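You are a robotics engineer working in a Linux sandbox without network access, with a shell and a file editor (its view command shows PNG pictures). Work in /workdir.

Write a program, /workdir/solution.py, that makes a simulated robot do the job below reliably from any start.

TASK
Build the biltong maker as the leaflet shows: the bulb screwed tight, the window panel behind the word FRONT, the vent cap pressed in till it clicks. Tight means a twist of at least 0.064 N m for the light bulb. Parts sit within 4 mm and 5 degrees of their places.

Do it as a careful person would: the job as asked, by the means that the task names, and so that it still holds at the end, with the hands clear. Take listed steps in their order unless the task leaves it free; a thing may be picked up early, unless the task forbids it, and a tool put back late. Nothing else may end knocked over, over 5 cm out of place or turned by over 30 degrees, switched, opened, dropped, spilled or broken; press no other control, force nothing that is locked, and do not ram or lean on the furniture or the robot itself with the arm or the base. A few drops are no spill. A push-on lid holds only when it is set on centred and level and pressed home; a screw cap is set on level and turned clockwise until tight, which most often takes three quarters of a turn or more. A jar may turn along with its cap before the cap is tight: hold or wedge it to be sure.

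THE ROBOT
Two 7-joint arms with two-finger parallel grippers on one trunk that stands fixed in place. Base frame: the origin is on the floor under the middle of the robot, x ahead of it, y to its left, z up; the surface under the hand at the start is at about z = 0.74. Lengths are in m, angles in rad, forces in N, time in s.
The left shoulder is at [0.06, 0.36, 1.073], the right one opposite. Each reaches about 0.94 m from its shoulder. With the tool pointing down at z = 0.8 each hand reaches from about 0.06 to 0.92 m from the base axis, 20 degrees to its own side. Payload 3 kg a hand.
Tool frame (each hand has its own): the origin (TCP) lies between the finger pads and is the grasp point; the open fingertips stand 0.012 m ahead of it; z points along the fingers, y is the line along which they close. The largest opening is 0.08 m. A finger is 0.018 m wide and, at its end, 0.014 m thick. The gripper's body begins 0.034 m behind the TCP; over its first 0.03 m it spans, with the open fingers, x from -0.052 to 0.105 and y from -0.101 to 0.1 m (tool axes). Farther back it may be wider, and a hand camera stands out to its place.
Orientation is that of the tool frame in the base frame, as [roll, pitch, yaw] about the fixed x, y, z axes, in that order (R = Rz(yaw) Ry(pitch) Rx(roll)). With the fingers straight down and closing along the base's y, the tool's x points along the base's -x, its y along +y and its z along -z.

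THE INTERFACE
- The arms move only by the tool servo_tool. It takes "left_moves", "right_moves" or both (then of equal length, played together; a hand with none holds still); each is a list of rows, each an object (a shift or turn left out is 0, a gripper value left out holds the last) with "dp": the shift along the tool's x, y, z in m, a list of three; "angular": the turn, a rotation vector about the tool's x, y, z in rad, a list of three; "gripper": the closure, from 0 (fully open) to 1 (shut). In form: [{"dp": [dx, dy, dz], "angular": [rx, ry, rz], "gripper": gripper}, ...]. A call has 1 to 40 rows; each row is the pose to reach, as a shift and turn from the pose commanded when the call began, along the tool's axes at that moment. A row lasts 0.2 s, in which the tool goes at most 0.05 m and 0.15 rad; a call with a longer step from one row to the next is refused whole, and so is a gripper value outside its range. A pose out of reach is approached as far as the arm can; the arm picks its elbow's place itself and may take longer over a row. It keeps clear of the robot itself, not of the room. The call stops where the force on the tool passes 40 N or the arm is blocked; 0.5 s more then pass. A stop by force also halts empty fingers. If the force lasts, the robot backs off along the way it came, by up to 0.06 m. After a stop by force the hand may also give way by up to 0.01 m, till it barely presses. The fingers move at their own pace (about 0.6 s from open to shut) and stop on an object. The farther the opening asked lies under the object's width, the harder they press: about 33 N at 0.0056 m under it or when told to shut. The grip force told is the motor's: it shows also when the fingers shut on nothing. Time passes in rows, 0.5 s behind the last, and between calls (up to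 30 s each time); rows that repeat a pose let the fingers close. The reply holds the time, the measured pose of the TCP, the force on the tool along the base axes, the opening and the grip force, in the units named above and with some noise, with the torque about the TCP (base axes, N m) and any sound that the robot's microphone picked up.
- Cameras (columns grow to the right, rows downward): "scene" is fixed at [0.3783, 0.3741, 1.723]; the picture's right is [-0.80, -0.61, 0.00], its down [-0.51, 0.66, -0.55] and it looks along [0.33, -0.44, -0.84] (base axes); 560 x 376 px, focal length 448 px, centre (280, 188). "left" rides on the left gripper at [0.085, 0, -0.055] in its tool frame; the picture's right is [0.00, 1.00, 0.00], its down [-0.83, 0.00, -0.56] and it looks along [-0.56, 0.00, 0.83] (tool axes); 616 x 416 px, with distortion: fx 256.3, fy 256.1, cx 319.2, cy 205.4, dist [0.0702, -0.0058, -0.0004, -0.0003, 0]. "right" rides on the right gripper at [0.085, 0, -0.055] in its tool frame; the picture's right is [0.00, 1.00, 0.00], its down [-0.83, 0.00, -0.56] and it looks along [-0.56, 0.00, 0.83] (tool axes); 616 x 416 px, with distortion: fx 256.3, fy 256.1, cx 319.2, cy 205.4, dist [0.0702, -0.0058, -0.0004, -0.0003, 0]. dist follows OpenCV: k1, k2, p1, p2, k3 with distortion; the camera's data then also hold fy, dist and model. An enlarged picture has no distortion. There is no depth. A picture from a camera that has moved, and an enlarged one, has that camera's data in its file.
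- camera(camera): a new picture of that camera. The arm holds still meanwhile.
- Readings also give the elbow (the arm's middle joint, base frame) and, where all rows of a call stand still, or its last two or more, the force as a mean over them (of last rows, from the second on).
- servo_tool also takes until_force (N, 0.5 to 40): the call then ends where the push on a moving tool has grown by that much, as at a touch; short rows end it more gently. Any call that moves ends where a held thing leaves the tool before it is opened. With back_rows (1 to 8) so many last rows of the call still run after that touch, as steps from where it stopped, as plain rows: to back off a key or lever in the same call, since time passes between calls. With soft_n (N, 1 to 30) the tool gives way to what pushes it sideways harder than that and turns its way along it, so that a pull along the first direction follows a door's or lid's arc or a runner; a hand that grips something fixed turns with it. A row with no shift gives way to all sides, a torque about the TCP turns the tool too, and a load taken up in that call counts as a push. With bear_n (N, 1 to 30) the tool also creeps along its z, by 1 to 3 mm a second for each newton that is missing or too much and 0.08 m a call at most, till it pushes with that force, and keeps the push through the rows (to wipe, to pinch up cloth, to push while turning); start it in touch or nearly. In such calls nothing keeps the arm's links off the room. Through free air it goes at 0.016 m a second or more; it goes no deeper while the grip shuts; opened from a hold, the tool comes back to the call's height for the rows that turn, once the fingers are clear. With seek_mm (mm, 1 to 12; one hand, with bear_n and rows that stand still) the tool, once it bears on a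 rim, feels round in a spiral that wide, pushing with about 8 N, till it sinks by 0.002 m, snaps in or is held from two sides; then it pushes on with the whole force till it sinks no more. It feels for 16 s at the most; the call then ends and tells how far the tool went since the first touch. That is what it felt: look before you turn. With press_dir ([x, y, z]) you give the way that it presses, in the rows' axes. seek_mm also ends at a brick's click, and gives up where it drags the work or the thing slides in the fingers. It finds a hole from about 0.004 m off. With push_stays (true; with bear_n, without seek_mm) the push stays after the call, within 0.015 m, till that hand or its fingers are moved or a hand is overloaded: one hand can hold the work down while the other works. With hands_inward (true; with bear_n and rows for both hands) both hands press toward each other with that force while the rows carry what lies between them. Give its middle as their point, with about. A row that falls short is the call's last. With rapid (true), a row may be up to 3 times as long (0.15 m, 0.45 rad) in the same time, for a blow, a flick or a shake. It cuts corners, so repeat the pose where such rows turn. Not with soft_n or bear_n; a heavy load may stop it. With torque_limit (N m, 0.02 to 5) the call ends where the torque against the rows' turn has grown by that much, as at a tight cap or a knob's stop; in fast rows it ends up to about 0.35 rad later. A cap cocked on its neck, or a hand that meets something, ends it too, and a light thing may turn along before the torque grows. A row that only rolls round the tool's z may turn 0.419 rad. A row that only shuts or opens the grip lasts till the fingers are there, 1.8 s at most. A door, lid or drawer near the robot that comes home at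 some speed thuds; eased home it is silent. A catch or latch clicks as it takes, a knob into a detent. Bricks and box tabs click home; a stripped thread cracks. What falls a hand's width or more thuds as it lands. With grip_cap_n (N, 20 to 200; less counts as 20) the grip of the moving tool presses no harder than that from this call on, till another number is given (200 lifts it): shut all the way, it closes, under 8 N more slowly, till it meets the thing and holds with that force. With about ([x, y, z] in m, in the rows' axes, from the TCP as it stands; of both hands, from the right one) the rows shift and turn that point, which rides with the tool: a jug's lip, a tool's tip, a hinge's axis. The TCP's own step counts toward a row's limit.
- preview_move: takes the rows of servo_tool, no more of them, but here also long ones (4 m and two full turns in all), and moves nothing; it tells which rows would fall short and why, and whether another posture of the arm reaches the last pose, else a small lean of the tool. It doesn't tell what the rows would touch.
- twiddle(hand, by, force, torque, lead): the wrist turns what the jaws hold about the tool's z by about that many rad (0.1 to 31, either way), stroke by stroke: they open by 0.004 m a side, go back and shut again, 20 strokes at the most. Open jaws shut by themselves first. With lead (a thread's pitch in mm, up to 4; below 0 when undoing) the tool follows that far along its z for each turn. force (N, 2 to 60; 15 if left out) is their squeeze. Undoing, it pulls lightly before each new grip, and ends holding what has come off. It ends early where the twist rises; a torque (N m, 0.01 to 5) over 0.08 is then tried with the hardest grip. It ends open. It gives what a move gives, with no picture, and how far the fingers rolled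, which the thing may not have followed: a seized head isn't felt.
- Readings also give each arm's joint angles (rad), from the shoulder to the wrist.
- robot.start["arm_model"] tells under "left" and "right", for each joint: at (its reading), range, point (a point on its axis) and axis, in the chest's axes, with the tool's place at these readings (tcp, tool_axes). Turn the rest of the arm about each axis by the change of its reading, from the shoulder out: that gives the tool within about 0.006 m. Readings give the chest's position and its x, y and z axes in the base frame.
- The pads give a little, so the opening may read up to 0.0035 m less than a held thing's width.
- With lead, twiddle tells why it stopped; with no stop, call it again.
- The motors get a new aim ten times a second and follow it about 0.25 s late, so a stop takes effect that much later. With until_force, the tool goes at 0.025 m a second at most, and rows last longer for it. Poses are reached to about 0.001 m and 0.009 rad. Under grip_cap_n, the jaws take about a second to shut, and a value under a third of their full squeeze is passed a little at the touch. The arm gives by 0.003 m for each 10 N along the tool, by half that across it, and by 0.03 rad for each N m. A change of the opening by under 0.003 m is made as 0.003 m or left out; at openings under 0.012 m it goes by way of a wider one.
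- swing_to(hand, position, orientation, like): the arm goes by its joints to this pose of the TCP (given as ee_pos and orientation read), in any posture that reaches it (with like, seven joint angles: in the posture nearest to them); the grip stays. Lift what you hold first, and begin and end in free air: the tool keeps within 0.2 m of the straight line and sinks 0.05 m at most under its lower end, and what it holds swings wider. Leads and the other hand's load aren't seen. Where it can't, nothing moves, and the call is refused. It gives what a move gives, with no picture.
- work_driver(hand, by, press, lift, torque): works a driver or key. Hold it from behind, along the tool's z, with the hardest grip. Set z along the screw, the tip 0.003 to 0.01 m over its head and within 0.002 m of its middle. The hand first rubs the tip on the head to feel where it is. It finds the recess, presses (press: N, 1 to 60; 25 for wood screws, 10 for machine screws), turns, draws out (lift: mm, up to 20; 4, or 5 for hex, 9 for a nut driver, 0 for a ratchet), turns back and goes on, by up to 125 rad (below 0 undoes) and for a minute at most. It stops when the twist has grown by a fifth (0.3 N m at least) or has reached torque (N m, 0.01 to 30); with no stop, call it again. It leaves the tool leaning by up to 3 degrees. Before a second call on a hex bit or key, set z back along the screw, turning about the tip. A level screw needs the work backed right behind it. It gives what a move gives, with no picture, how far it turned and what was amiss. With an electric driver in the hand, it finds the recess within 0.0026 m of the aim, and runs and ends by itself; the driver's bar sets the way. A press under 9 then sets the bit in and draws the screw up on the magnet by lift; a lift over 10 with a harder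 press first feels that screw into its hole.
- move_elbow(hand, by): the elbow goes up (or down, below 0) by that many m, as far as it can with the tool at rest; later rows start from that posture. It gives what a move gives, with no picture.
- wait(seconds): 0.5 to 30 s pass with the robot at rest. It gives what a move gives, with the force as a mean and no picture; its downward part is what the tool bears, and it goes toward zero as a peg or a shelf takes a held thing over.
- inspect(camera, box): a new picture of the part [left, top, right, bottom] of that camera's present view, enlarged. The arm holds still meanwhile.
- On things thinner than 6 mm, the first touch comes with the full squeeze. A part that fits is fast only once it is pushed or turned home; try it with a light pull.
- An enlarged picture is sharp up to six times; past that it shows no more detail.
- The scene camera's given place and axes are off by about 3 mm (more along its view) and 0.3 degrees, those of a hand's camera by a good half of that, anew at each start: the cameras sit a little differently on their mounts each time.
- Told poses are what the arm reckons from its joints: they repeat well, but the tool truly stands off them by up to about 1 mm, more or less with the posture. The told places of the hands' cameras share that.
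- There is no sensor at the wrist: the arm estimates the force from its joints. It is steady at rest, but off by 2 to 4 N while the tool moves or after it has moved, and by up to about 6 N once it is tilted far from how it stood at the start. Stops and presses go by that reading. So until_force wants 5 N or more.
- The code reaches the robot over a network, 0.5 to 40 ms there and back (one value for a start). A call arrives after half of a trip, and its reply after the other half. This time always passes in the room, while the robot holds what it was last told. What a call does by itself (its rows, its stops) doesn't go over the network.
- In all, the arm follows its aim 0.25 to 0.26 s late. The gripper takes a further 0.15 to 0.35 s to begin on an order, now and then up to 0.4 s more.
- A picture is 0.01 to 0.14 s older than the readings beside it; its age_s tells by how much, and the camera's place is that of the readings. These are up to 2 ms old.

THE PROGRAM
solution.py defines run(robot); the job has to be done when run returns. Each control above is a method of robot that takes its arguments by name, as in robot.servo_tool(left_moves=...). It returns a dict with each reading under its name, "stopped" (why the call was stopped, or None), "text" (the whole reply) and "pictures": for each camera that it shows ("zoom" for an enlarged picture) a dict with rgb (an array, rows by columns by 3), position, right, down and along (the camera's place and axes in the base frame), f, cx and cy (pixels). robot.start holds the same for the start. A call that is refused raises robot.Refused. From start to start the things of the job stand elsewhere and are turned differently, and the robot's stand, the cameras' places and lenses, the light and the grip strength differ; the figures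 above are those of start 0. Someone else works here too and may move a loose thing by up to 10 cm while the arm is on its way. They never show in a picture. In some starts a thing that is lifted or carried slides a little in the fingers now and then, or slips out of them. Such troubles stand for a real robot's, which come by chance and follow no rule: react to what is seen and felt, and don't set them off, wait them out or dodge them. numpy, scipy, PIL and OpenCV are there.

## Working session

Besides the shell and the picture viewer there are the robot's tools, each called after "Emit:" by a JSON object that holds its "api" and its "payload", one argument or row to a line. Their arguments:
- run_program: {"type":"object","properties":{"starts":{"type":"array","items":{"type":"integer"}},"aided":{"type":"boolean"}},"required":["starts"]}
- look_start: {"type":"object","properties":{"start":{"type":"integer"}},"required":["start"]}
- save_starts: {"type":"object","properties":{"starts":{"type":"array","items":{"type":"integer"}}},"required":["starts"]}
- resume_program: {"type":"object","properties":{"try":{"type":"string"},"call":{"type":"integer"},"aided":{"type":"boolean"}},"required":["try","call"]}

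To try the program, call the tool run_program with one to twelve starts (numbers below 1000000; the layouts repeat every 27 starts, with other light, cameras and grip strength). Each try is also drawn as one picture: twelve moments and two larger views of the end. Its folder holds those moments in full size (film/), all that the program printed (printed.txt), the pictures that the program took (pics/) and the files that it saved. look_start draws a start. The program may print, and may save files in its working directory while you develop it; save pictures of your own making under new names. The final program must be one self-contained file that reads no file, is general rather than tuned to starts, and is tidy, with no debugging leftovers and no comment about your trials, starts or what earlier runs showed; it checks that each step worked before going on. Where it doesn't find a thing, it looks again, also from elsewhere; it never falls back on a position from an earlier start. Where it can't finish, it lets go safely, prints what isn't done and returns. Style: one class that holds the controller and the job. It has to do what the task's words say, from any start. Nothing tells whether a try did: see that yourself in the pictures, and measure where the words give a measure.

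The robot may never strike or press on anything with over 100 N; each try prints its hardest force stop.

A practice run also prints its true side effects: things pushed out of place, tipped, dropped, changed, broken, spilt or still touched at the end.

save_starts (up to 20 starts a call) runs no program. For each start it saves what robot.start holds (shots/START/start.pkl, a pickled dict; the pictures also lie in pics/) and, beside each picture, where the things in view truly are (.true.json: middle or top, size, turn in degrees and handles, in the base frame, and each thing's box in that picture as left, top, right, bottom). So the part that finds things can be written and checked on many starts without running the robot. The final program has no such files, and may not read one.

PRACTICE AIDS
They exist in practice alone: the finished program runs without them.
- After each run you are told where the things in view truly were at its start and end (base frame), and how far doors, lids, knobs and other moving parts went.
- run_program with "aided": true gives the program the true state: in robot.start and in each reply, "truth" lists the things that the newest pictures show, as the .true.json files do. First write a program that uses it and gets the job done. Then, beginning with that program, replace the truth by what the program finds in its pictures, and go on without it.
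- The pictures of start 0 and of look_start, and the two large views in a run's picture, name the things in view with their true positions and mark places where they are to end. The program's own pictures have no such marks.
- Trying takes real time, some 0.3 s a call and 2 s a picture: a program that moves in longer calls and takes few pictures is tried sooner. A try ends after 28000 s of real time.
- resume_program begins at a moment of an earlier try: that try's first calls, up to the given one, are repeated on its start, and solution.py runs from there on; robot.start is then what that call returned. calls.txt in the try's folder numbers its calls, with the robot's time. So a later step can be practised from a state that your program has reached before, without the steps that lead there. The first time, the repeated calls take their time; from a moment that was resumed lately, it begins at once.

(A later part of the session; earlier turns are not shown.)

```bash
cd /workdir && cat src/50_handle.py
```

```text
    # Handling

    def strain(self, hand, poses, width, things):
        """A cost for how near the worst tool pose along the first axis comes to the limits."""
        things = things + self.arm_at(OTHER[hand], tool(PARK[OTHER[hand]]))
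        spare, body, tip = self.margins(hand, poses.reshape(-1, 4, 4), width, things)
        cost = shortfall(spare, 0.04) + shortfall(body, 0.012) + shortfall(tip, 0.003)
        return cost.reshape(poses.shape[:-2]).max(0)

    def passing_costs(self, lefts, rights):
        """For each meeting place and each grip of each hand, the cost of both holding a panel there."""
        key = lefts.tobytes(), rights.tobytes()
        if key not in self.passes:
            costs = []
            for meeting in MEETINGS:
                limbs = self.limbs("right", meeting @ rights)
                gaps = np.array([np.min([clearance(places, boxes, self.arm_at("left", pose))
                                         for places, boxes in limbs], 0) for pose in meeting @ lefts])
                left, right = (shortfall(arm_links(hand, self.shoulders[hand], meeting @ grips)[0], 0.04)
                               for hand, grips in zip(HANDS, (lefts, rights)))
                costs.append(left[:, None] + right + shortfall(gaps - 0.005, 0.02))
            self.passes[key] = np.array(costs)
        return self.passes[key]

    def lifting(self, item):
        """The poses by which a part leaves its place: in the holder, a panel goes along its slot."""
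        if not any(self.rides_on(item, holder) for holder in self.all_of("holder")):
            return np.array([shift(z=0.05) @ item.pose])
        back = -0.07 * np.sign(item.pose[0, 0])
        return item.pose @ np.array([shift(z=0.04), shift(back, 0, PANEL_HEIGHT + 0.015)])

    def plan(self, item, way, things):
        """The best way to get a part through the poses of the way, the last one being its seat.

        It gives the cost, the hand and grip that take the part, the hand and grip that place it,
        and the spin with which it goes into the seat.
        """
        how = HANDLING[item.kind]
        grips = how.grips
        taken = np.concatenate([[item.pose @ grips @ shift(z=-STANDOFF), item.pose @ grips],
                                self.lifting(item)[:, None] @ grips])
        placed = np.array(way)[:, None, None] @ how.spins[:, None] @ grips
        placed = np.concatenate([placed, placed[-1:] @ shift(z=-RETREAT / 2)])
        take = {hand: self.strain(hand, taken, how.opening, things) for hand in HANDS}
        if self.hand_with(item):
            take = {hand: np.full(len(grips), np.inf) for hand in HANDS}
            take[self.hand_with(item)][np.abs(grips - item.grip).sum((1, 2)).argmin()] = 0
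        place = {hand: self.strain(hand, placed, how.opening, things) for hand in HANDS}
        plans = []
        for giver, taker in (*zip(HANDS, HANDS), *OTHER.items()):
            if giver == taker:
                link = np.where(np.eye(len(grips)), 0, np.inf)[None]
            elif item.kind in PANELS and min(plan.cost for plan in plans) > HANDOVER:
                both = self.passing_costs(grips, grips)
                link = HANDOVER + how.costs + (both if giver == "left" else both.transpose(0, 2, 1))
            else:
                break
            total = (how.costs + take[giver])[:, None] + link + place[taker].min(0)
            meeting, first, second = np.unravel_index(total.argmin(), total.shape)
            plans.append(SimpleNamespace(
                cost=total.min(), giver=giver, first=grips[first], meeting=MEETINGS[meeting], hand=taker,
                grip=grips[second], spin=how.spins[place[taker][:, second].argmin()]))
        return min(plans, key=lambda plan: plan.cost)

    def spot(self, hand, item, sigma):
        """Tells whether the hand's camera shows the part about where it should be, and fits it."""
        return self.refit([self.look(hand, skin_of(item))], (item, sigma))

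    def grasp(self, hand, item, grip, sigma):
        """Goes to the part, looks where exactly it is, and shuts the fingers on it."""
        how = HANDLING[item.kind]
        onward = [] if self.held[OTHER[hand]] else self.lifting(item) @ grip
        self.travel(hand, item.pose @ grip @ shift(z=-STANDOFF), item.pose @ grip, *onward)
        if not self.spot(hand, item, sigma):
            raise RuntimeError(f"the {item.kind} is not where it was seen")
        self.set_width(hand, how.opening)
        goal = item.pose @ grip
        there = (self.move(hand, goal @ shift(z=-0.035), step=0.012, until_force=15)
                 and self.move(hand, goal, step=0.005, until_force=10)
                 and self.spot(hand, item, sigma) and distance(goal, item.pose @ grip) < MOST_SKEW)
        if there:
            self.call("servo_tool", **{hand + "_moves": [{"gripper": 1}] * 3}, grip_cap_n=how.force)
        if not there or abs(self.width(hand) - how.width + 0.001) > min(0.004, how.width / 2):
            self.release(hand, how.opening)
            raise RuntimeError(f"the fingers didn't get round the {item.kind}")
        if not self.hand_with(item):
            item.home = goal @ inverse(grip)
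        item.gripped, item.grip, item.pivot = self.width(hand), grip, grip
        self.held = {hand: item, OTHER[hand]: None}

    def release(self, hand, opening):
        """Opens the fingers and draws them back."""
        self.forget_hold(hand)
        self.set_width(hand, opening)
        self.move(hand, self.pose(hand) @ shift(z=-RETREAT), step=0.012)

    def pass_on(self, item, meeting, grip):
        """Hands a panel to the other hand, which takes it with this grip."""
        giver = self.hand_with(item)
        self.travel(giver, meeting @ item.pivot, meeting @ item.pivot)
        self.grasp(OTHER[giver], item, grip, SLID)
        self.release(giver, HANDLING[item.kind].opening + 0.02)

    def give_up_grip(self, item):
        """Ends a grip in which a part has slid: a panel is passed on, any other part put back."""
        giver, how = self.hand_with(item), HANDLING[item.kind]
        if item.kind in PANELS:
            pair = [item.pivot[None] if hand == giver else how.grips for hand in HANDS]
            costs = self.passing_costs(*pair).reshape(len(MEETINGS), -1) + how.costs
            meeting, grip = np.unravel_index(costs.argmin(), costs.shape)
            self.pass_on(item, MEETINGS[meeting], how.grips[grip])
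        else:
            self.put_back(giver)

    def fetch(self, item, entry, path):
        """Takes a part in by the poses of the entry, so that it can go on along the path."""
        plan = self.plan(item, entry + path, self.others(item))
        if plan.cost >= FORBIDDEN:
            raise RuntimeError(f"there is no way to get the {item.kind} to its place")
        if not self.hand_with(item):
            self.grasp(plan.giver, item, plan.first, STANDING if item.kind in PANELS else ROUGHLY)
            for pose, step in zip(self.lifting(item), (0.006, 0.016)):
                self.move(plan.giver, pose @ item.pivot, step=step)
        if plan.hand != plan.giver:
            self.pass_on(item, plan.meeting, plan.grip)
        course = np.array(entry + path[-1:]) @ plan.spin @ item.pivot
        self.travel(plan.hand, *course, course[-1] @ shift(z=-RETREAT))
        self.move(plan.hand, *course[:-1], step=0.012)
        return plan.hand, plan.spin

    def sight(self, hand, anchors, directions):
        """Looks at the held part and at what it goes into, with both cameras, and fits them.

        It tells whether the part is still held about as it was taken.
        """
        item, side = self.held[hand], SIDE[hand]
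        parts = [item, *(anchor for anchor, _ in anchors)]
        away = 0.2 + np.ptp(item.shape.skin[:, 2]) * 0.6
        views = [self.look(hand)]
        views += [self.observe(OTHER[hand], skin_of(item), side * azimuth, elevation, away,
                               skin_of(*parts)) for azimuth, elevation in directions]
        self.refit(views, (item, HELD), *anchors)
        best = item
        for pose in slides(item):
            slid = thing(item.kind, pose)
            slid.pivot = item.pivot
            fit(views, [(slid, SLID)], self.others(item), self.mounts)
            best = slid if slid.quality > best.quality + 0.07 else best
        if best is not item:
            item.pose, item.pivot = best.pose, inverse(best.pose) @ self.pose(hand)
            self.refit(views, (item, HELD), *anchors)
        if max(anchor.quality for anchor, _ in anchors) < FOUND:
            raise RuntimeError(f"the {item.kind}'s seat is not where it should be")
        return item.quality > FOUND and distance(item.pivot, item.grip) < MOST_SKEW

    def insert(self, hand, poses):
        """Takes the held part through the poses till it bears, and tells whether it is then down.

        On its way down it stops at a light touch; sideways it may push a little harder.
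        """
        def sinking(leg):
            way = leg[1][:3, 3] - leg[0][:3, 3]
            return -way[2] > np.linalg.norm(way[:2])

        item = self.held[hand]
        goals = [pose @ item.pivot for pose in (*poses, shift(z=-0.003) @ poses[-1])]
        self.move(hand, goals[0], step=0.008)
        for downward, legs in groupby(zip(goals, goals[1:]), sinking):
            stops = [end for _, end in legs]
            if not self.move(hand, *stops, step=0.004, until_force=6 if downward else 12):
                break
        low, high = HANDLING[item.kind].bearing
        return low < self.pose(hand)[2, 3] - goals[-2][2, 3] < high

    def install(self, item, entry, path, anchors, directions, across):
        """Fetches a part and sets it into its seat; gives the hand, which still holds it.

        path gives the poses into the seat for a grip; the part is seen from the directions, as
        azimuths toward the holding hand and elevations, at the entry's last pose. Where it doesn't
        go down, it is seen anew and tried a little to either side, across.
        """
        hand, spin = self.fetch(item, entry, path(np.eye(4)))
        for nudge in (0, 1, -1, 2, -2):
            if not self.sight(hand, anchors, directions):
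                self.give_up_grip(item)
                raise RuntimeError(f"the {item.kind} has slid in the fingers")
            poses = path(spin @ item.pivot)
            aside = shift(*poses[-1][:3, :3] @ np.multiply(across, nudge))
            if self.insert(hand, [aside @ pose @ spin for pose in poses]):
                return hand
            rise = shift(z=poses[0][2, 3] - item.pose[2, 3])
            self.move(hand, rise @ self.pose(hand), entry[-1] @ spin @ item.pivot, step=0.006)
        raise RuntimeError(f"the {item.kind} doesn't go into its seat")

    def confirm(self, hand, item, seat, anchors):
        """Lets go of a part that is set down, and checks that it has settled in its seat."""
        self.release(hand, HANDLING[item.kind].opening)
        parts = [item, *(anchor for anchor, _ in anchors)]
        views = [self.look(eye, skin_of(*parts)) for eye in HANDS]
        if not self.seated(item, seat, anchors, views):
            views += self.look_round(item, [(30, 50), (-30, 50)])
            if not self.seated(item, seat, anchors, views):
                raise RuntimeError(f"the {item.kind} has not settled in its seat")

    def seated(self, item, seat, anchors, views):
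        """Whether the views show a part in its seat; if so, it counts as built in from now on."""
        self.refit(views, (item, SET_DOWN), *anchors)
        found = inverse(self.base.pose) @ item.pose
        seat = min(seat @ HANDLING[item.kind].spins, key=lambda pose: np.abs(pose - found).sum())
        foot = item.shape.skin[item.shape.skin[:, 2] == item.shape.skin[:, 2].min()]
        rise = (apply(found, foot) - apply(seat, foot))[:, 2]
        aside = np.linalg.norm((found - seat)[:2, 3])
        if item.quality > FOUND and aside < SEATED_ASIDE and -SEATED_BELOW < rise.min() <= rise.max() < SEATED_ABOVE:
            item.seat = seat
        return item.seat is not None

    def put_back(self, hand):
        """Sets the held part down where it was taken from, or on what it meets above that place."""
        item = self.held[hand]
        way = np.array([*self.lifting(thing(item.kind, item.home))[::-1], item.home]) @ item.pivot
        self.travel(hand, *way)
        self.move(hand, *way[1:], step=0.005, until_force=6)
        self.release(hand, HANDLING[item.kind].opening)

    def set_down(self, hand):
        """Lowers the held part till it bears on whatever is below, and lets go."""
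        item = self.held[hand]
        self.move(hand, shift(z=TABLE - skin_of(item)[:, 2].min()) @ self.pose(hand), step=0.005, until_force=6)
        self.release(hand, HANDLING[item.kind].opening)
```

```bash
cd /workdir && cat src/30_motion.py src/40_look.py
```

```text
def wide_seat(end):
    """The seat of the back panel (1) or the window (-1) in the base's frame."""
    return shift(end * GROOVE_X, 0, GROOVE_FLOOR) @ turn("z", -90 * end)


def gauze_seat(end):
    return shift(0, end * GROOVE_Y, GROOVE_FLOOR) @ turn("z", 90 + 90 * end)


def rod_seat(notch):
    return shift(notch * NOTCH_PITCH, 0, GROOVE_FLOOR + NOTCH_FLOOR + ROD_RADIUS)


def walls(base_pose):
    """The room that the four panels will take, with some to spare."""
    return obstacle(base_pose, *(corners for side in (1, -1) for corners in (
        box((side * 0.063, side * 0.082), 0.122, (0, BOX_TOP)),
        box(0.082, (side * 0.09, side * 0.122), (0, BOX_TOP)))))


CLUTTER = obstacle(np.eye(4), box((0.4, 2), 2, (0, TABLE + COLLAR_TOP)))


class Builder:
    """The robot's controller, what it knows of the table, and the steps of the job."""

    def __init__(self, robot):
        self.robot, self.now = robot, robot.start
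        chest = shift(*self.now["chest position"])
        chest[:3, :3] = np.transpose(self.now["chest axes"])
        self.models = {hand: {**self.now["arm_model"][hand], "chest": chest} for hand in HANDS}
        self.shoulders = {hand: apply(chest, self.models[hand]["point"][0]) for hand in HANDS}
        self.lenses = self.now["pictures"]
        self.mounts = {hand: np.eye(4) for hand in HANDS}
        self.held = dict.fromkeys(HANDS)
        self.courses = {hand: [] for hand in HANDS}
        self.room = [obstacle(np.eye(4), box((0.4, 2), 2, (0, TABLE)))]
        self.things = []
        self.base = self.base_start = None
        self.views = []
        self.passes = {}
        self.sounds = []

    # Moving

    def call(self, name, **arguments):
        reply = getattr(self.robot, name)(**arguments)
        self.now = {**self.now, **reply}
        self.sounds += [line for line in reply["text"].splitlines() if line.startswith("heard")]
        for hand, item in self.held.items():
            if item:
                item.pose = self.pose(hand) @ inverse(item.pivot)
                if self.width(hand) < 0.6 * item.gripped - 0.0002:
                    self.forget_hold(hand)
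                    raise RuntimeError(f"the {item.kind} slipped out of the fingers")
        return reply

    def forget_hold(self, hand):
        if self.held[hand]:
            self.held[hand].pivot, self.held[hand] = np.eye(4), None

    def hand_with(self, item):
        return next((hand for hand in HANDS if self.held[hand] is item), None)

    def pose(self, hand):
        return shift(*self.now[hand + "_ee_pos"]) @ turn("xyz", np.degrees(self.now[hand + "_orientation"]))

    def width(self, hand):
        return self.now[hand + "_width"]

    def joints(self, hand):
        return np.array(self.now[hand + "_joint angles"])

    def others(self, *items):
        return [other for other in self.things if not any(other is item for item in items)]

    def arm(self, hand):
        """The hand and its arm where they are, as obstacles."""
        links = links_at(hand, self.models[hand], [self.joints(hand)])
        return [obstacle(self.pose(hand), *hand_boxes(self.width(hand))),
                *(obstacle(poses[0], *boxes) for poses, boxes in links)]

    def arm_at(self, hand, *poses):
        """The hand and its arm at each of the tool poses, with the elbow up, as obstacles."""
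        return [obstacle(place, *boxes) for places, boxes in self.limbs(hand, np.array(poses)) for place in places]

    def limbs(self, hand, poses):
        return [(poses, hand_boxes(OPEN)), *arm_links(hand, self.shoulders[hand], poses)[1]]

    def margins(self, hand, poses, width, things, load=None):
        """For each tool pose: the reach to spare, the arm's clearance, and that of fingers and load."""
        spare, links = arm_links(hand, self.shoulders[hand], poses)
        things, boxes = things + self.room, hand_boxes(width)
        body = [clearance(poses, boxes[:5], things)]
        body += [clearance(places, corners, things) for places, corners in links]
        tip = clearance(poses, boxes[5:], things)
        if load:
            tip = np.minimum(tip, clearance(poses @ inverse(load.pivot), load.shape.boxes, things))
        return spare, np.min(body, axis=0), tip

    def follow(self, hand, path, width=None, **options):
        """Sends the tool through the poses, one to a row, and tells whether it got through."""
        grip = {} if width is None else {"gripper": float(np.clip(1 - width / OPEN, 0, 1))}
        for first in range(0, len(path), 40):
            part = path[first:first + 40]
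            steps = [untwist(inverse(self.pose(hand)) @ pose) for pose in part]
            rows = [{"dp": step[:3].tolist(), "angular": step[3:].tolist(), **grip} for step in steps]
            self.call("servo_tool", **{hand + "_moves": rows}, **options)
            if self.now["stopped"] or distance(self.pose(hand), part[-1]) > 10:
                return False
        return True

    def move(self, hand, *goals, step=None, **options):
        """Moves the tool straight from goal to goal."""
        stops = [tool_angles(hand, pose) for pose in (self.pose(hand), *goals)]
        step = step or (0.022 if self.held[hand] else 0.038)
        return self.follow(hand, path_through(stops, step, ease=True), **options)

    def set_width(self, hand, width):
        closure = float(np.clip(1 - width / OPEN, 0, 1))
        self.call("servo_tool", **{hand + "_moves": [{"gripper": closure}, {}]})

    def path_to(self, hand, *stops):
        """The tool's pose, and from there on the poses by which it passes the stops."""
        here = self.pose(hand)
        return np.concatenate([here[None], path_through([tool_angles(hand, here), *stops], 0.02)])

    def route(self, hand, goal, things):
        """The stops of a clear way to the goal, as tool angles, and how far it is from being clear."""
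        ways = ways_between(tool_angles(hand, self.pose(hand)), tool_angles(hand, goal))
        best = None
        for way in ways:
            path = self.path_to(hand, *way)
            ramp = 0.004 * np.arange(len(path)) - 0.003
            lack = 0
            margins = self.margins(hand, path, self.width(hand), things, self.held[hand])
            for values, enough in zip(margins, (0.012, 0.018, 0.018)):
                wanted = np.minimum(enough, np.minimum(values[0] + ramp, values[-1] + ramp[::-1]))
                lack = max(lack, (wanted - values).max())
            if best is None or lack < best[1]:
                best = way, lack
            if lack <= 0:
                break
        return best

    def travel(self, hand, *course):
        """Takes the tool to the first pose of a course, ready to go on straight through the rest."""
        other, things = OTHER[hand], self.others(self.held[hand])
        self.courses[hand] = course
        if not self.held[other] and not self.parked(other) and self.crosses(hand, course, things):
            self.park(other)
        self.go(hand, course[0], things)
        if len(course) > 1:
            path = self.path_to(hand, *(tool_angles(hand, pose) for pose in course[1:]))
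            self.swing(hand, self.best_swing(hand, path, things + self.arm(other), 10)[2])

    def crosses(self, hand, course, things):
        """Whether the way to a course, or the course itself, leads close by the other arm."""
        way, _ = self.route(hand, course[0], things)
        path = self.path_to(hand, *way, *(tool_angles(hand, pose) for pose in course))
        _, *alone = self.margins(hand, path, OPEN, [], self.held[hand])
        _, *beside = self.margins(hand, path, OPEN, self.arm(OTHER[hand]), self.held[hand])
        return (np.array(beside) < np.minimum(alone, 0.03)).any()

    def go(self, hand, goal, things):
        things = things + self.arm(OTHER[hand])
        way, lack = self.route(hand, goal, things + [CLUTTER])
        if lack > 0:
            way, lack = self.route(hand, goal, things)
        if lack > 0.01:
            raise RuntimeError(f"the {hand} hand finds no clear way")
        for stop in way[1:]:
            self.advance(hand, stop, things)

    def advance(self, hand, end, things):
        """Goes one leg of a way, in parts if the elbow would else drift into something."""
        path = self.path_to(hand, end)
        cost, lack, swing = self.best_swing(hand, path, things, 30)
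        if cost > 0.003 and len(path) > 6:
            self.advance(hand, (tool_angles(hand, path[0]) + end) / 2, things)
            self.advance(hand, end, things)
        elif lack > 0.02:
            raise RuntimeError(f"the {hand} elbow finds no clear way")
        else:
            self.swing(hand, swing)
            if not self.move(hand, path[-1]):
                raise RuntimeError(f"the {hand} hand was stopped on its way")

    def best_swing(self, hand, path, things, swivel_left):
        """How to swing the elbow so that it stays clear, though it drifts round, along the path.

        It gives a cost, the clearance or reach that is still lacking, and the joint angles to pass.
        At the path's end the elbow should be no farther round than swivel_left.
        """
        def gaps(links):
            return np.min([clearance(places, boxes, things + self.room) for places, boxes in links], 0)

        model, options = self.models[hand], []
        wanted = np.minimum(gaps(arm_links(hand, self.shoulders[hand], path)[1]) - 0.004, 0.025)
        for third in (self.joints(hand)[2], 0, 0.3, -0.3, 0.6, -0.6, 0.9, -0.9):
            swing = joints_round(model, self.joints(hand), third)
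            postures, miss = joints_along(model, swing[-1], path)
            before, after = (gaps(links_at(hand, model, part)) for part in (swing, postures))
            lack = max(min(before[0], wanted[0]) - before.min(), (wanted - after).max(), miss - 0.002, 0)
            drift = max(abs(swivel_of(model, postures[-1])) - swivel_left, 40 * (abs(postures[-1][2]) - 1), 0)
            options.append((lack + drift / 2000, lack, swing))
            if options[-1][0] < 0.001:
                break
        return min(options, key=lambda option: option[0])

    def swing(self, hand, postures):
        """Swings the elbow through the postures, in steps so small that the tool keeps its place."""
        place = {"position": self.now[hand + "_ee_pos"], "orientation": self.now[hand + "_orientation"]}
        for angles in postures[:0:-12][::-1]:
            self.call("swing_to", hand=hand, like=angles.tolist(), **place)

    def parked(self, hand):
        return np.linalg.norm(self.pose(hand)[:3, 3] - PARK[hand]) < 0.02

    def park(self, hand):
        self.go(hand, tool(PARK[hand]), self.others(self.held[hand]))

    # Looking

    def look(self, hand, points=None):
        """An enlarged picture of the points, or of nearly all that the hand's camera sees."""
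        lens = self.lenses[hand]
        size = np.array(lens["rgb"].shape[1::-1])
        low, high = size * (0.1, 0), size * (0.9, 0.8)
        if points is not None:
            local = apply(inverse(self.pose(hand) @ CAMERA), points)
            spots = np.clip(local[:, :2] / np.maximum(local[:, 2:], 0.02), -1.3, 1.3)
            spots *= 1 + lens["dist"][0] * dot(spots, spots)[:, None]
            pixels = spots * lens["f"] + (lens["cx"], lens["cy"])
            low = np.clip(pixels.min(0) - 15, 0, size - 70)
            high = np.clip(pixels.max(0) + 15, low + 70, size)
        reply = self.call("inspect", camera=hand, box=[int(value) for value in (*low, *high)])
        hands = [self.arm(hand)[0], *self.arm(OTHER[hand])]
        view = make_view(reply["pictures"]["zoom"], hand, self.pose(hand), hands)
        view.camera = view.tool @ self.mounts[hand] @ view.lens
        return view

    def vantage(self, hand, points, azimuth, elevation, away):
        """A free tool pose from which the camera sees the points, looking about the given way."""
        options = product(np.arange(-90, 91, 15), range(-9, 76, 12), (-0.05, 0, 0.07, 0.15),
                          (0, 25, -25), (0, 15))
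        around, dips, farther, aside, raised = np.array(list(options)).T
        sights = sight_line(azimuth + around, dips)
        eyes = (points.min(0) + points.max(0)) / 2 - sights * (away + farther[:, None])
        poses = tool_poses(np.c_[eyes, azimuth + around + aside, 0 * aside, 56 - dips + raised])
        poses = poses @ shift(*-CAMERA[:3, 3])
        cost = (angle_between(sights, sight_line(azimuth, elevation)) / 25 + 5 * np.abs(farther)
                + np.abs(aside) / 100 + raised / 100)
        load = self.held[OTHER[hand]]
        arm = self.arm(OTHER[hand]) if load else []
        ahead = self.arm_at(OTHER[hand], *self.courses[OTHER[hand]][-2:]) if load else []
        spare, body, tip = self.margins(hand, poses, OPEN, self.things + arm + ahead)
        cost += shortfall(spare - 0.015, 0.03) + shortfall(np.minimum(body, tip) - 0.02, 0.028)
        cost += FORBIDDEN * (poses[:, 0, 3] < NEAREST)
        order = np.argsort(cost)[:60]
        for i in order:
            local = apply(inverse(poses[i] @ CAMERA), points)
            outside = (np.abs(local[:, :2]) > local[:, 2:] * (1.1, 0.75)).any(1)
            screens = [*self.others(load), *arm, obstacle(poses[i], *hand_boxes(OPEN))]
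            cost[i] += 4 * (outside | hidden(eyes[i], points, screens, skin=0.002)).mean()
        best = order[cost[order].argmin()]
        return poses[best], cost[best]

    def observe(self, hand, points, azimuth, elevation, away=0.3, frame=None):
        """Goes to see the points, and takes a picture of the frame's points or of these."""
        pose, cost = self.vantage(hand, points, azimuth, elevation, away)
        if cost >= FORBIDDEN:
            raise RuntimeError(f"the {hand} hand finds no place to look from")
        self.travel(hand, pose)
        return self.look(hand, points if frame is None else frame)

    def refit(self, views, *loose, calibrate=False):
        """Fits things to the views, and tells whether all of them were found there."""
        items, before = [item for item, _ in loose], self.base.pose
        for item in items:
            if item.seat is not None:
                item.pose = before @ item.seat @ turn("x", lean_of(item, before))
        fit(views, loose, self.others(*items), self.mounts, calibrate)
        for item in self.others(*items):
            if item.seat is not None:
                item.pose = self.base.pose @ inverse(before) @ item.pose
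        for hand, item in self.held.items():
            if item:
                item.pivot = inverse(item.pose) @ self.pose(hand)
        return all(item.quality > FOUND for item in items)

    def search(self, views, kind, things, region=WORKSPACE):
        """The best thing of a kind in the views that overlaps none of these things, or None."""
        height = TABLE + {"bulb": 0.004, "rod": 0.013}.get(kind, 0)
        found = []
        for score, pose in scan(views, kind, height, region, {"rod": 20, "holder": 10}.get(kind, 3)):
            item = thing(kind, pose)
            if kind == "rod":
                pose[2, 3] = TABLE + (ROD_ON_REST if self.on_rest(pose) else ROD_RADIUS)
            if score < LIKELY or overlaps(item, things, 0.012):
                continue
            standing = self.in_slots(item, "window") if kind == "holder" else []
            fit(views, [(item, ROUGHLY)], things + standing, self.mounts)
            score = likeness(views, item)
            if score > ALIKE and item.quality > FOUND and not overlaps(item, things, 0.003):
                found.append((score * item.quality, item))
        return max(found, key=lambda pair: pair[0])[1] if found else None

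    def on_rest(self, pose):
        return any((np.abs(apply(inverse(rest.pose), pose[:3, 3])[:2]) < (0.045, 0.05)).all()
                   for rest in self.all_of("rest"))

    def all_of(self, *kinds):
        return [item for item in self.things if item.kind in kinds]

    def in_slots(self, holder, kind):
        return [thing(kind, holder.pose @ shift(0, SLOT_PITCH * (slot - 1.5), SLOT_FLOOR))
                for slot in range(4)]

    def overview(self, stations):
        """Pictures of the table from above, the hands at each pair of places in turn."""
        views = []
        for station in stations:
            for hand, (x, y) in station.items():
                if not self.held[hand]:
                    self.travel(hand, tool((x, y, 1.23), tilt=-8))
                    views.append(self.look(hand))
        return views

    def rise(self):
        """Takes both hands up from where they start, to see the table from above."""
        for hand in HANDS:
            x, y, z = self.pose(hand)[:3, 3]
            self.move(hand, tool((max(x, 0.5), y, z + 0.02)), tool((max(x, 0.55), min(y, 0.3), 1.2)))

    def survey(self):
        """Finds all the parts, the holder, the rod rest and what stands round them."""
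        self.things, self.room = [], self.room[:1]
        self.views = self.overview(STATIONS)
        self.base = self.discover("base")
        self.find_room(self.views)
        self.discover("lid")
        holder = self.discover("holder")
        self.things += self.in_slots(holder, "window")
        self.calibrate(self.views)
        self.base_start = self.base.pose
        self.find_panels(self.views)
        for kind in ("pan", "rest", "rod", "rod", "rod", "cap"):
            self.discover(kind)
        self.room.append(obstacle(self.discover("bulb").pose, *disc_boxes(0.02, (-0.004, 0.02))))

    def discover(self, kind):
        """Adds a thing of this kind to those that are known, looking from elsewhere if need be."""
        item = self.search(self.views, kind, self.things)
        if not item:
            self.views += self.overview(MORE_STATIONS)
            item = self.search(self.views, kind, self.things)
        if not item:
            raise RuntimeError(f"no {kind} is to be seen")
        self.things.append(item)
        return item

    def find_room(self, views):
        """Takes what lies left of the table's edge, and the paper behind the base, as tall obstacles."""
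        xs, ys = np.arange(0.5, 1.2, 0.005), np.arange(-0.8, 0.9, 0.005)
        grid = np.dstack(np.meshgrid(xs, ys, indexing="ij"))
        table = plan_view(views, "table", TABLE, grid)[xs < 0.8] > 0.6
        boxes = [box((-1, 2), (ys[table.mean(0) > 0.3].max(), 2), (0, 2))]
        paper = (plan_view(views, "plain", TABLE, grid) > 0.7).astype(np.uint8)
        paper = cv2.morphologyEx(paper, cv2.MORPH_OPEN, np.ones((2, 10), np.uint8))
        x, y, _ = self.base.pose[:3, 3]
        for left in np.arange(y + 0.1, y - 0.6, -0.1):
            rows = paper[:, (ys <= left) & (ys > left - 0.1)].any(1) & (xs > x + 0.12)
            if rows.any():
                foot = xs[rows.argmax()]
                boxes += [box((foot + lean, 2), (left - 0.1, left), (0, TABLE + height))
                          for lean, height in ((0, 0.1), (0.02, 0.2), (0.04, 0.28))]
        self.room.append(obstacle(np.eye(4), *boxes))

    def calibrate(self, views):
        """Looks at the base from several sides to learn how the cameras sit, and where FRONT is."""
        socket = apply(self.base.pose, [(0, 0, UPRIGHT_TOP - 0.03)])
        frame = apply(self.base.pose, self.base.shape.skin)
        close = []
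        for hand in reversed(HANDS):
            for azimuth, elevation in ((15, 75), (80, 55), (0, 40)):
                close.append(self.observe(hand, socket, -SIDE[hand] * azimuth, elevation, 0.28, frame))
        if not self.refit(close + views, (self.base, ROUGHLY), calibrate=True):
            raise RuntimeError("the base is not where it was seen")
        face = np.array(list(product([-0.085], np.linspace(-0.06, 0.06, 120), np.linspace(0.01, 0.026, 12))))
        light = sample(close[-1].light, project(close[-1], apply(self.base.pose, face))).mean(-1)
        if (light < 0.7 * np.percentile(light, 70)).mean() < 0.05:
            self.base.pose = self.base.pose @ turn("z", 180)

    def find_panels(self, views):
        """Tells which panel stands in each slot of the holder, and how."""
        holder = self.all_of("holder")[0]
        frame = apply(holder.pose, box_skin(box(0.123, 0.1, (0, BOX_TOP)), 1))
        tops = apply(holder.pose, box_skin(box((-0.1, 0), 0.08, (0.15, BOX_TOP)), 1))
        views = views + [self.observe("left", tops, heading(holder.pose) + aside, 45, 0.33, frame)
                         for aside in (-20, 10)]
        self.refit(views, (holder, ROUGHLY))
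        self.things = self.others(*self.all_of("window"))
        panels = self.in_slots(holder, "window")
        for slot, blank in enumerate(panels):
            options = [thing("window", blank.pose), thing("gauze", blank.pose),
                       thing("gauze", blank.pose @ turn("z", 180))]
            for option in options:
                fit(views, [(option, STANDING)], self.things + panels[:slot] + panels[slot + 1:], self.mounts)
            panels[slot] = max(options, key=lambda option: option.quality)
        wide = [panel for panel in panels if panel.kind == "window"]
        if len(wide) != 2:
            raise RuntimeError("the holder doesn't hold two wide and two gauze panels")
        edge = dots(0.1, (0, 0), PANEL_HEIGHT, 0.01)
        green = colours(views[-1], "green")
        max(wide, key=lambda panel: sample(green, project(views[-1], apply(panel.pose, edge))).mean()).kind = "back"
        self.things += panels

    def look_round(self, item, directions):
        """Pictures of a thing from these directions, each by the free hand that gets there best."""
        views, points = [], skin_of(item)
        for azimuth, elevation in directions:
            cost, hand = min((self.vantage(hand, points, azimuth, elevation, 0.35)[1], hand)
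                             for hand in HANDS if not self.held[hand])
            if cost < FORBIDDEN:
                frame = apply(shift(*item.pose[:3, 3]), box_skin(box(0.12, 0.12, 0), 1))
                views.append(self.observe(hand, points, azimuth, elevation, 0.35, np.vstack([points, frame])))
        return views

    def find_again(self, part):
        """Looks over the table anew, for this part above all, and follows what has been moved."""
        views = self.overview(STATIONS)
        if part and not self.hand_with(part):
            below = thing(part.kind, shift(z=part.home[2, 3] - part.pose[2, 3]) @ part.pose)
            views += self.look_round(below, [(0, 75), (0, 45)])
        for item in self.all_of("base", "holder", "lid", "pan", "rest", "rod", "bulb", "cap", *PANELS):
            if item.seat is None and not self.hand_with(item) and item is not part:
                self.follow_up(item, views)
        if part and not self.hand_with(part) and not self.follow_up(part, views):
            if not self.follow_up(part, views + self.overview(MORE_STATIONS)):
                raise RuntimeError(f"the {part.kind} is nowhere to be seen")

    def follow_up(self, item, views):
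        """Finds a thing where it was, or else wherever it fits better, and tells whether it did."""
        riders = [other for other in self.things if self.rides_on(other, item)]
        things = self.others(item, *riders)
        options = [thing(item.kind, pose) for pose in (item.pose, item.home)]
        for option in options:
            fit(views, [(option, SLID if item.kind in PANELS else ROUGHLY)], things + riders, self.mounts)
        if item.kind not in PANELS:
            options.append(self.search(views, item.kind, things))
        best = max(filter(None, options), key=lambda option: option.quality)
        if best.quality < FOUND:
            return False
        if best.quality > options[0].quality + 0.03 or item.kind in PANELS:
            if item.shape.period == 180 and abs(wrap(heading(best.pose) - heading(item.pose))) > 90:
                best.pose = best.pose @ turn("z", 180)
            for rider in riders:
                rider.pose = rider.home = best.pose @ inverse(item.pose) @ rider.pose
            item.pose = item.home = best.pose
        return True

    def rides_on(self, item, carrier):
        """Whether a thing goes along when the base or the holder is moved."""
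        if carrier.kind == "holder":
            inside = np.abs(apply(inverse(carrier.pose), item.pose[:3, 3])) < (0.1, 0.1, 0.02)
            return item.kind in PANELS and inside.all()
        return carrier.kind == "base" and item.seat is not None
```

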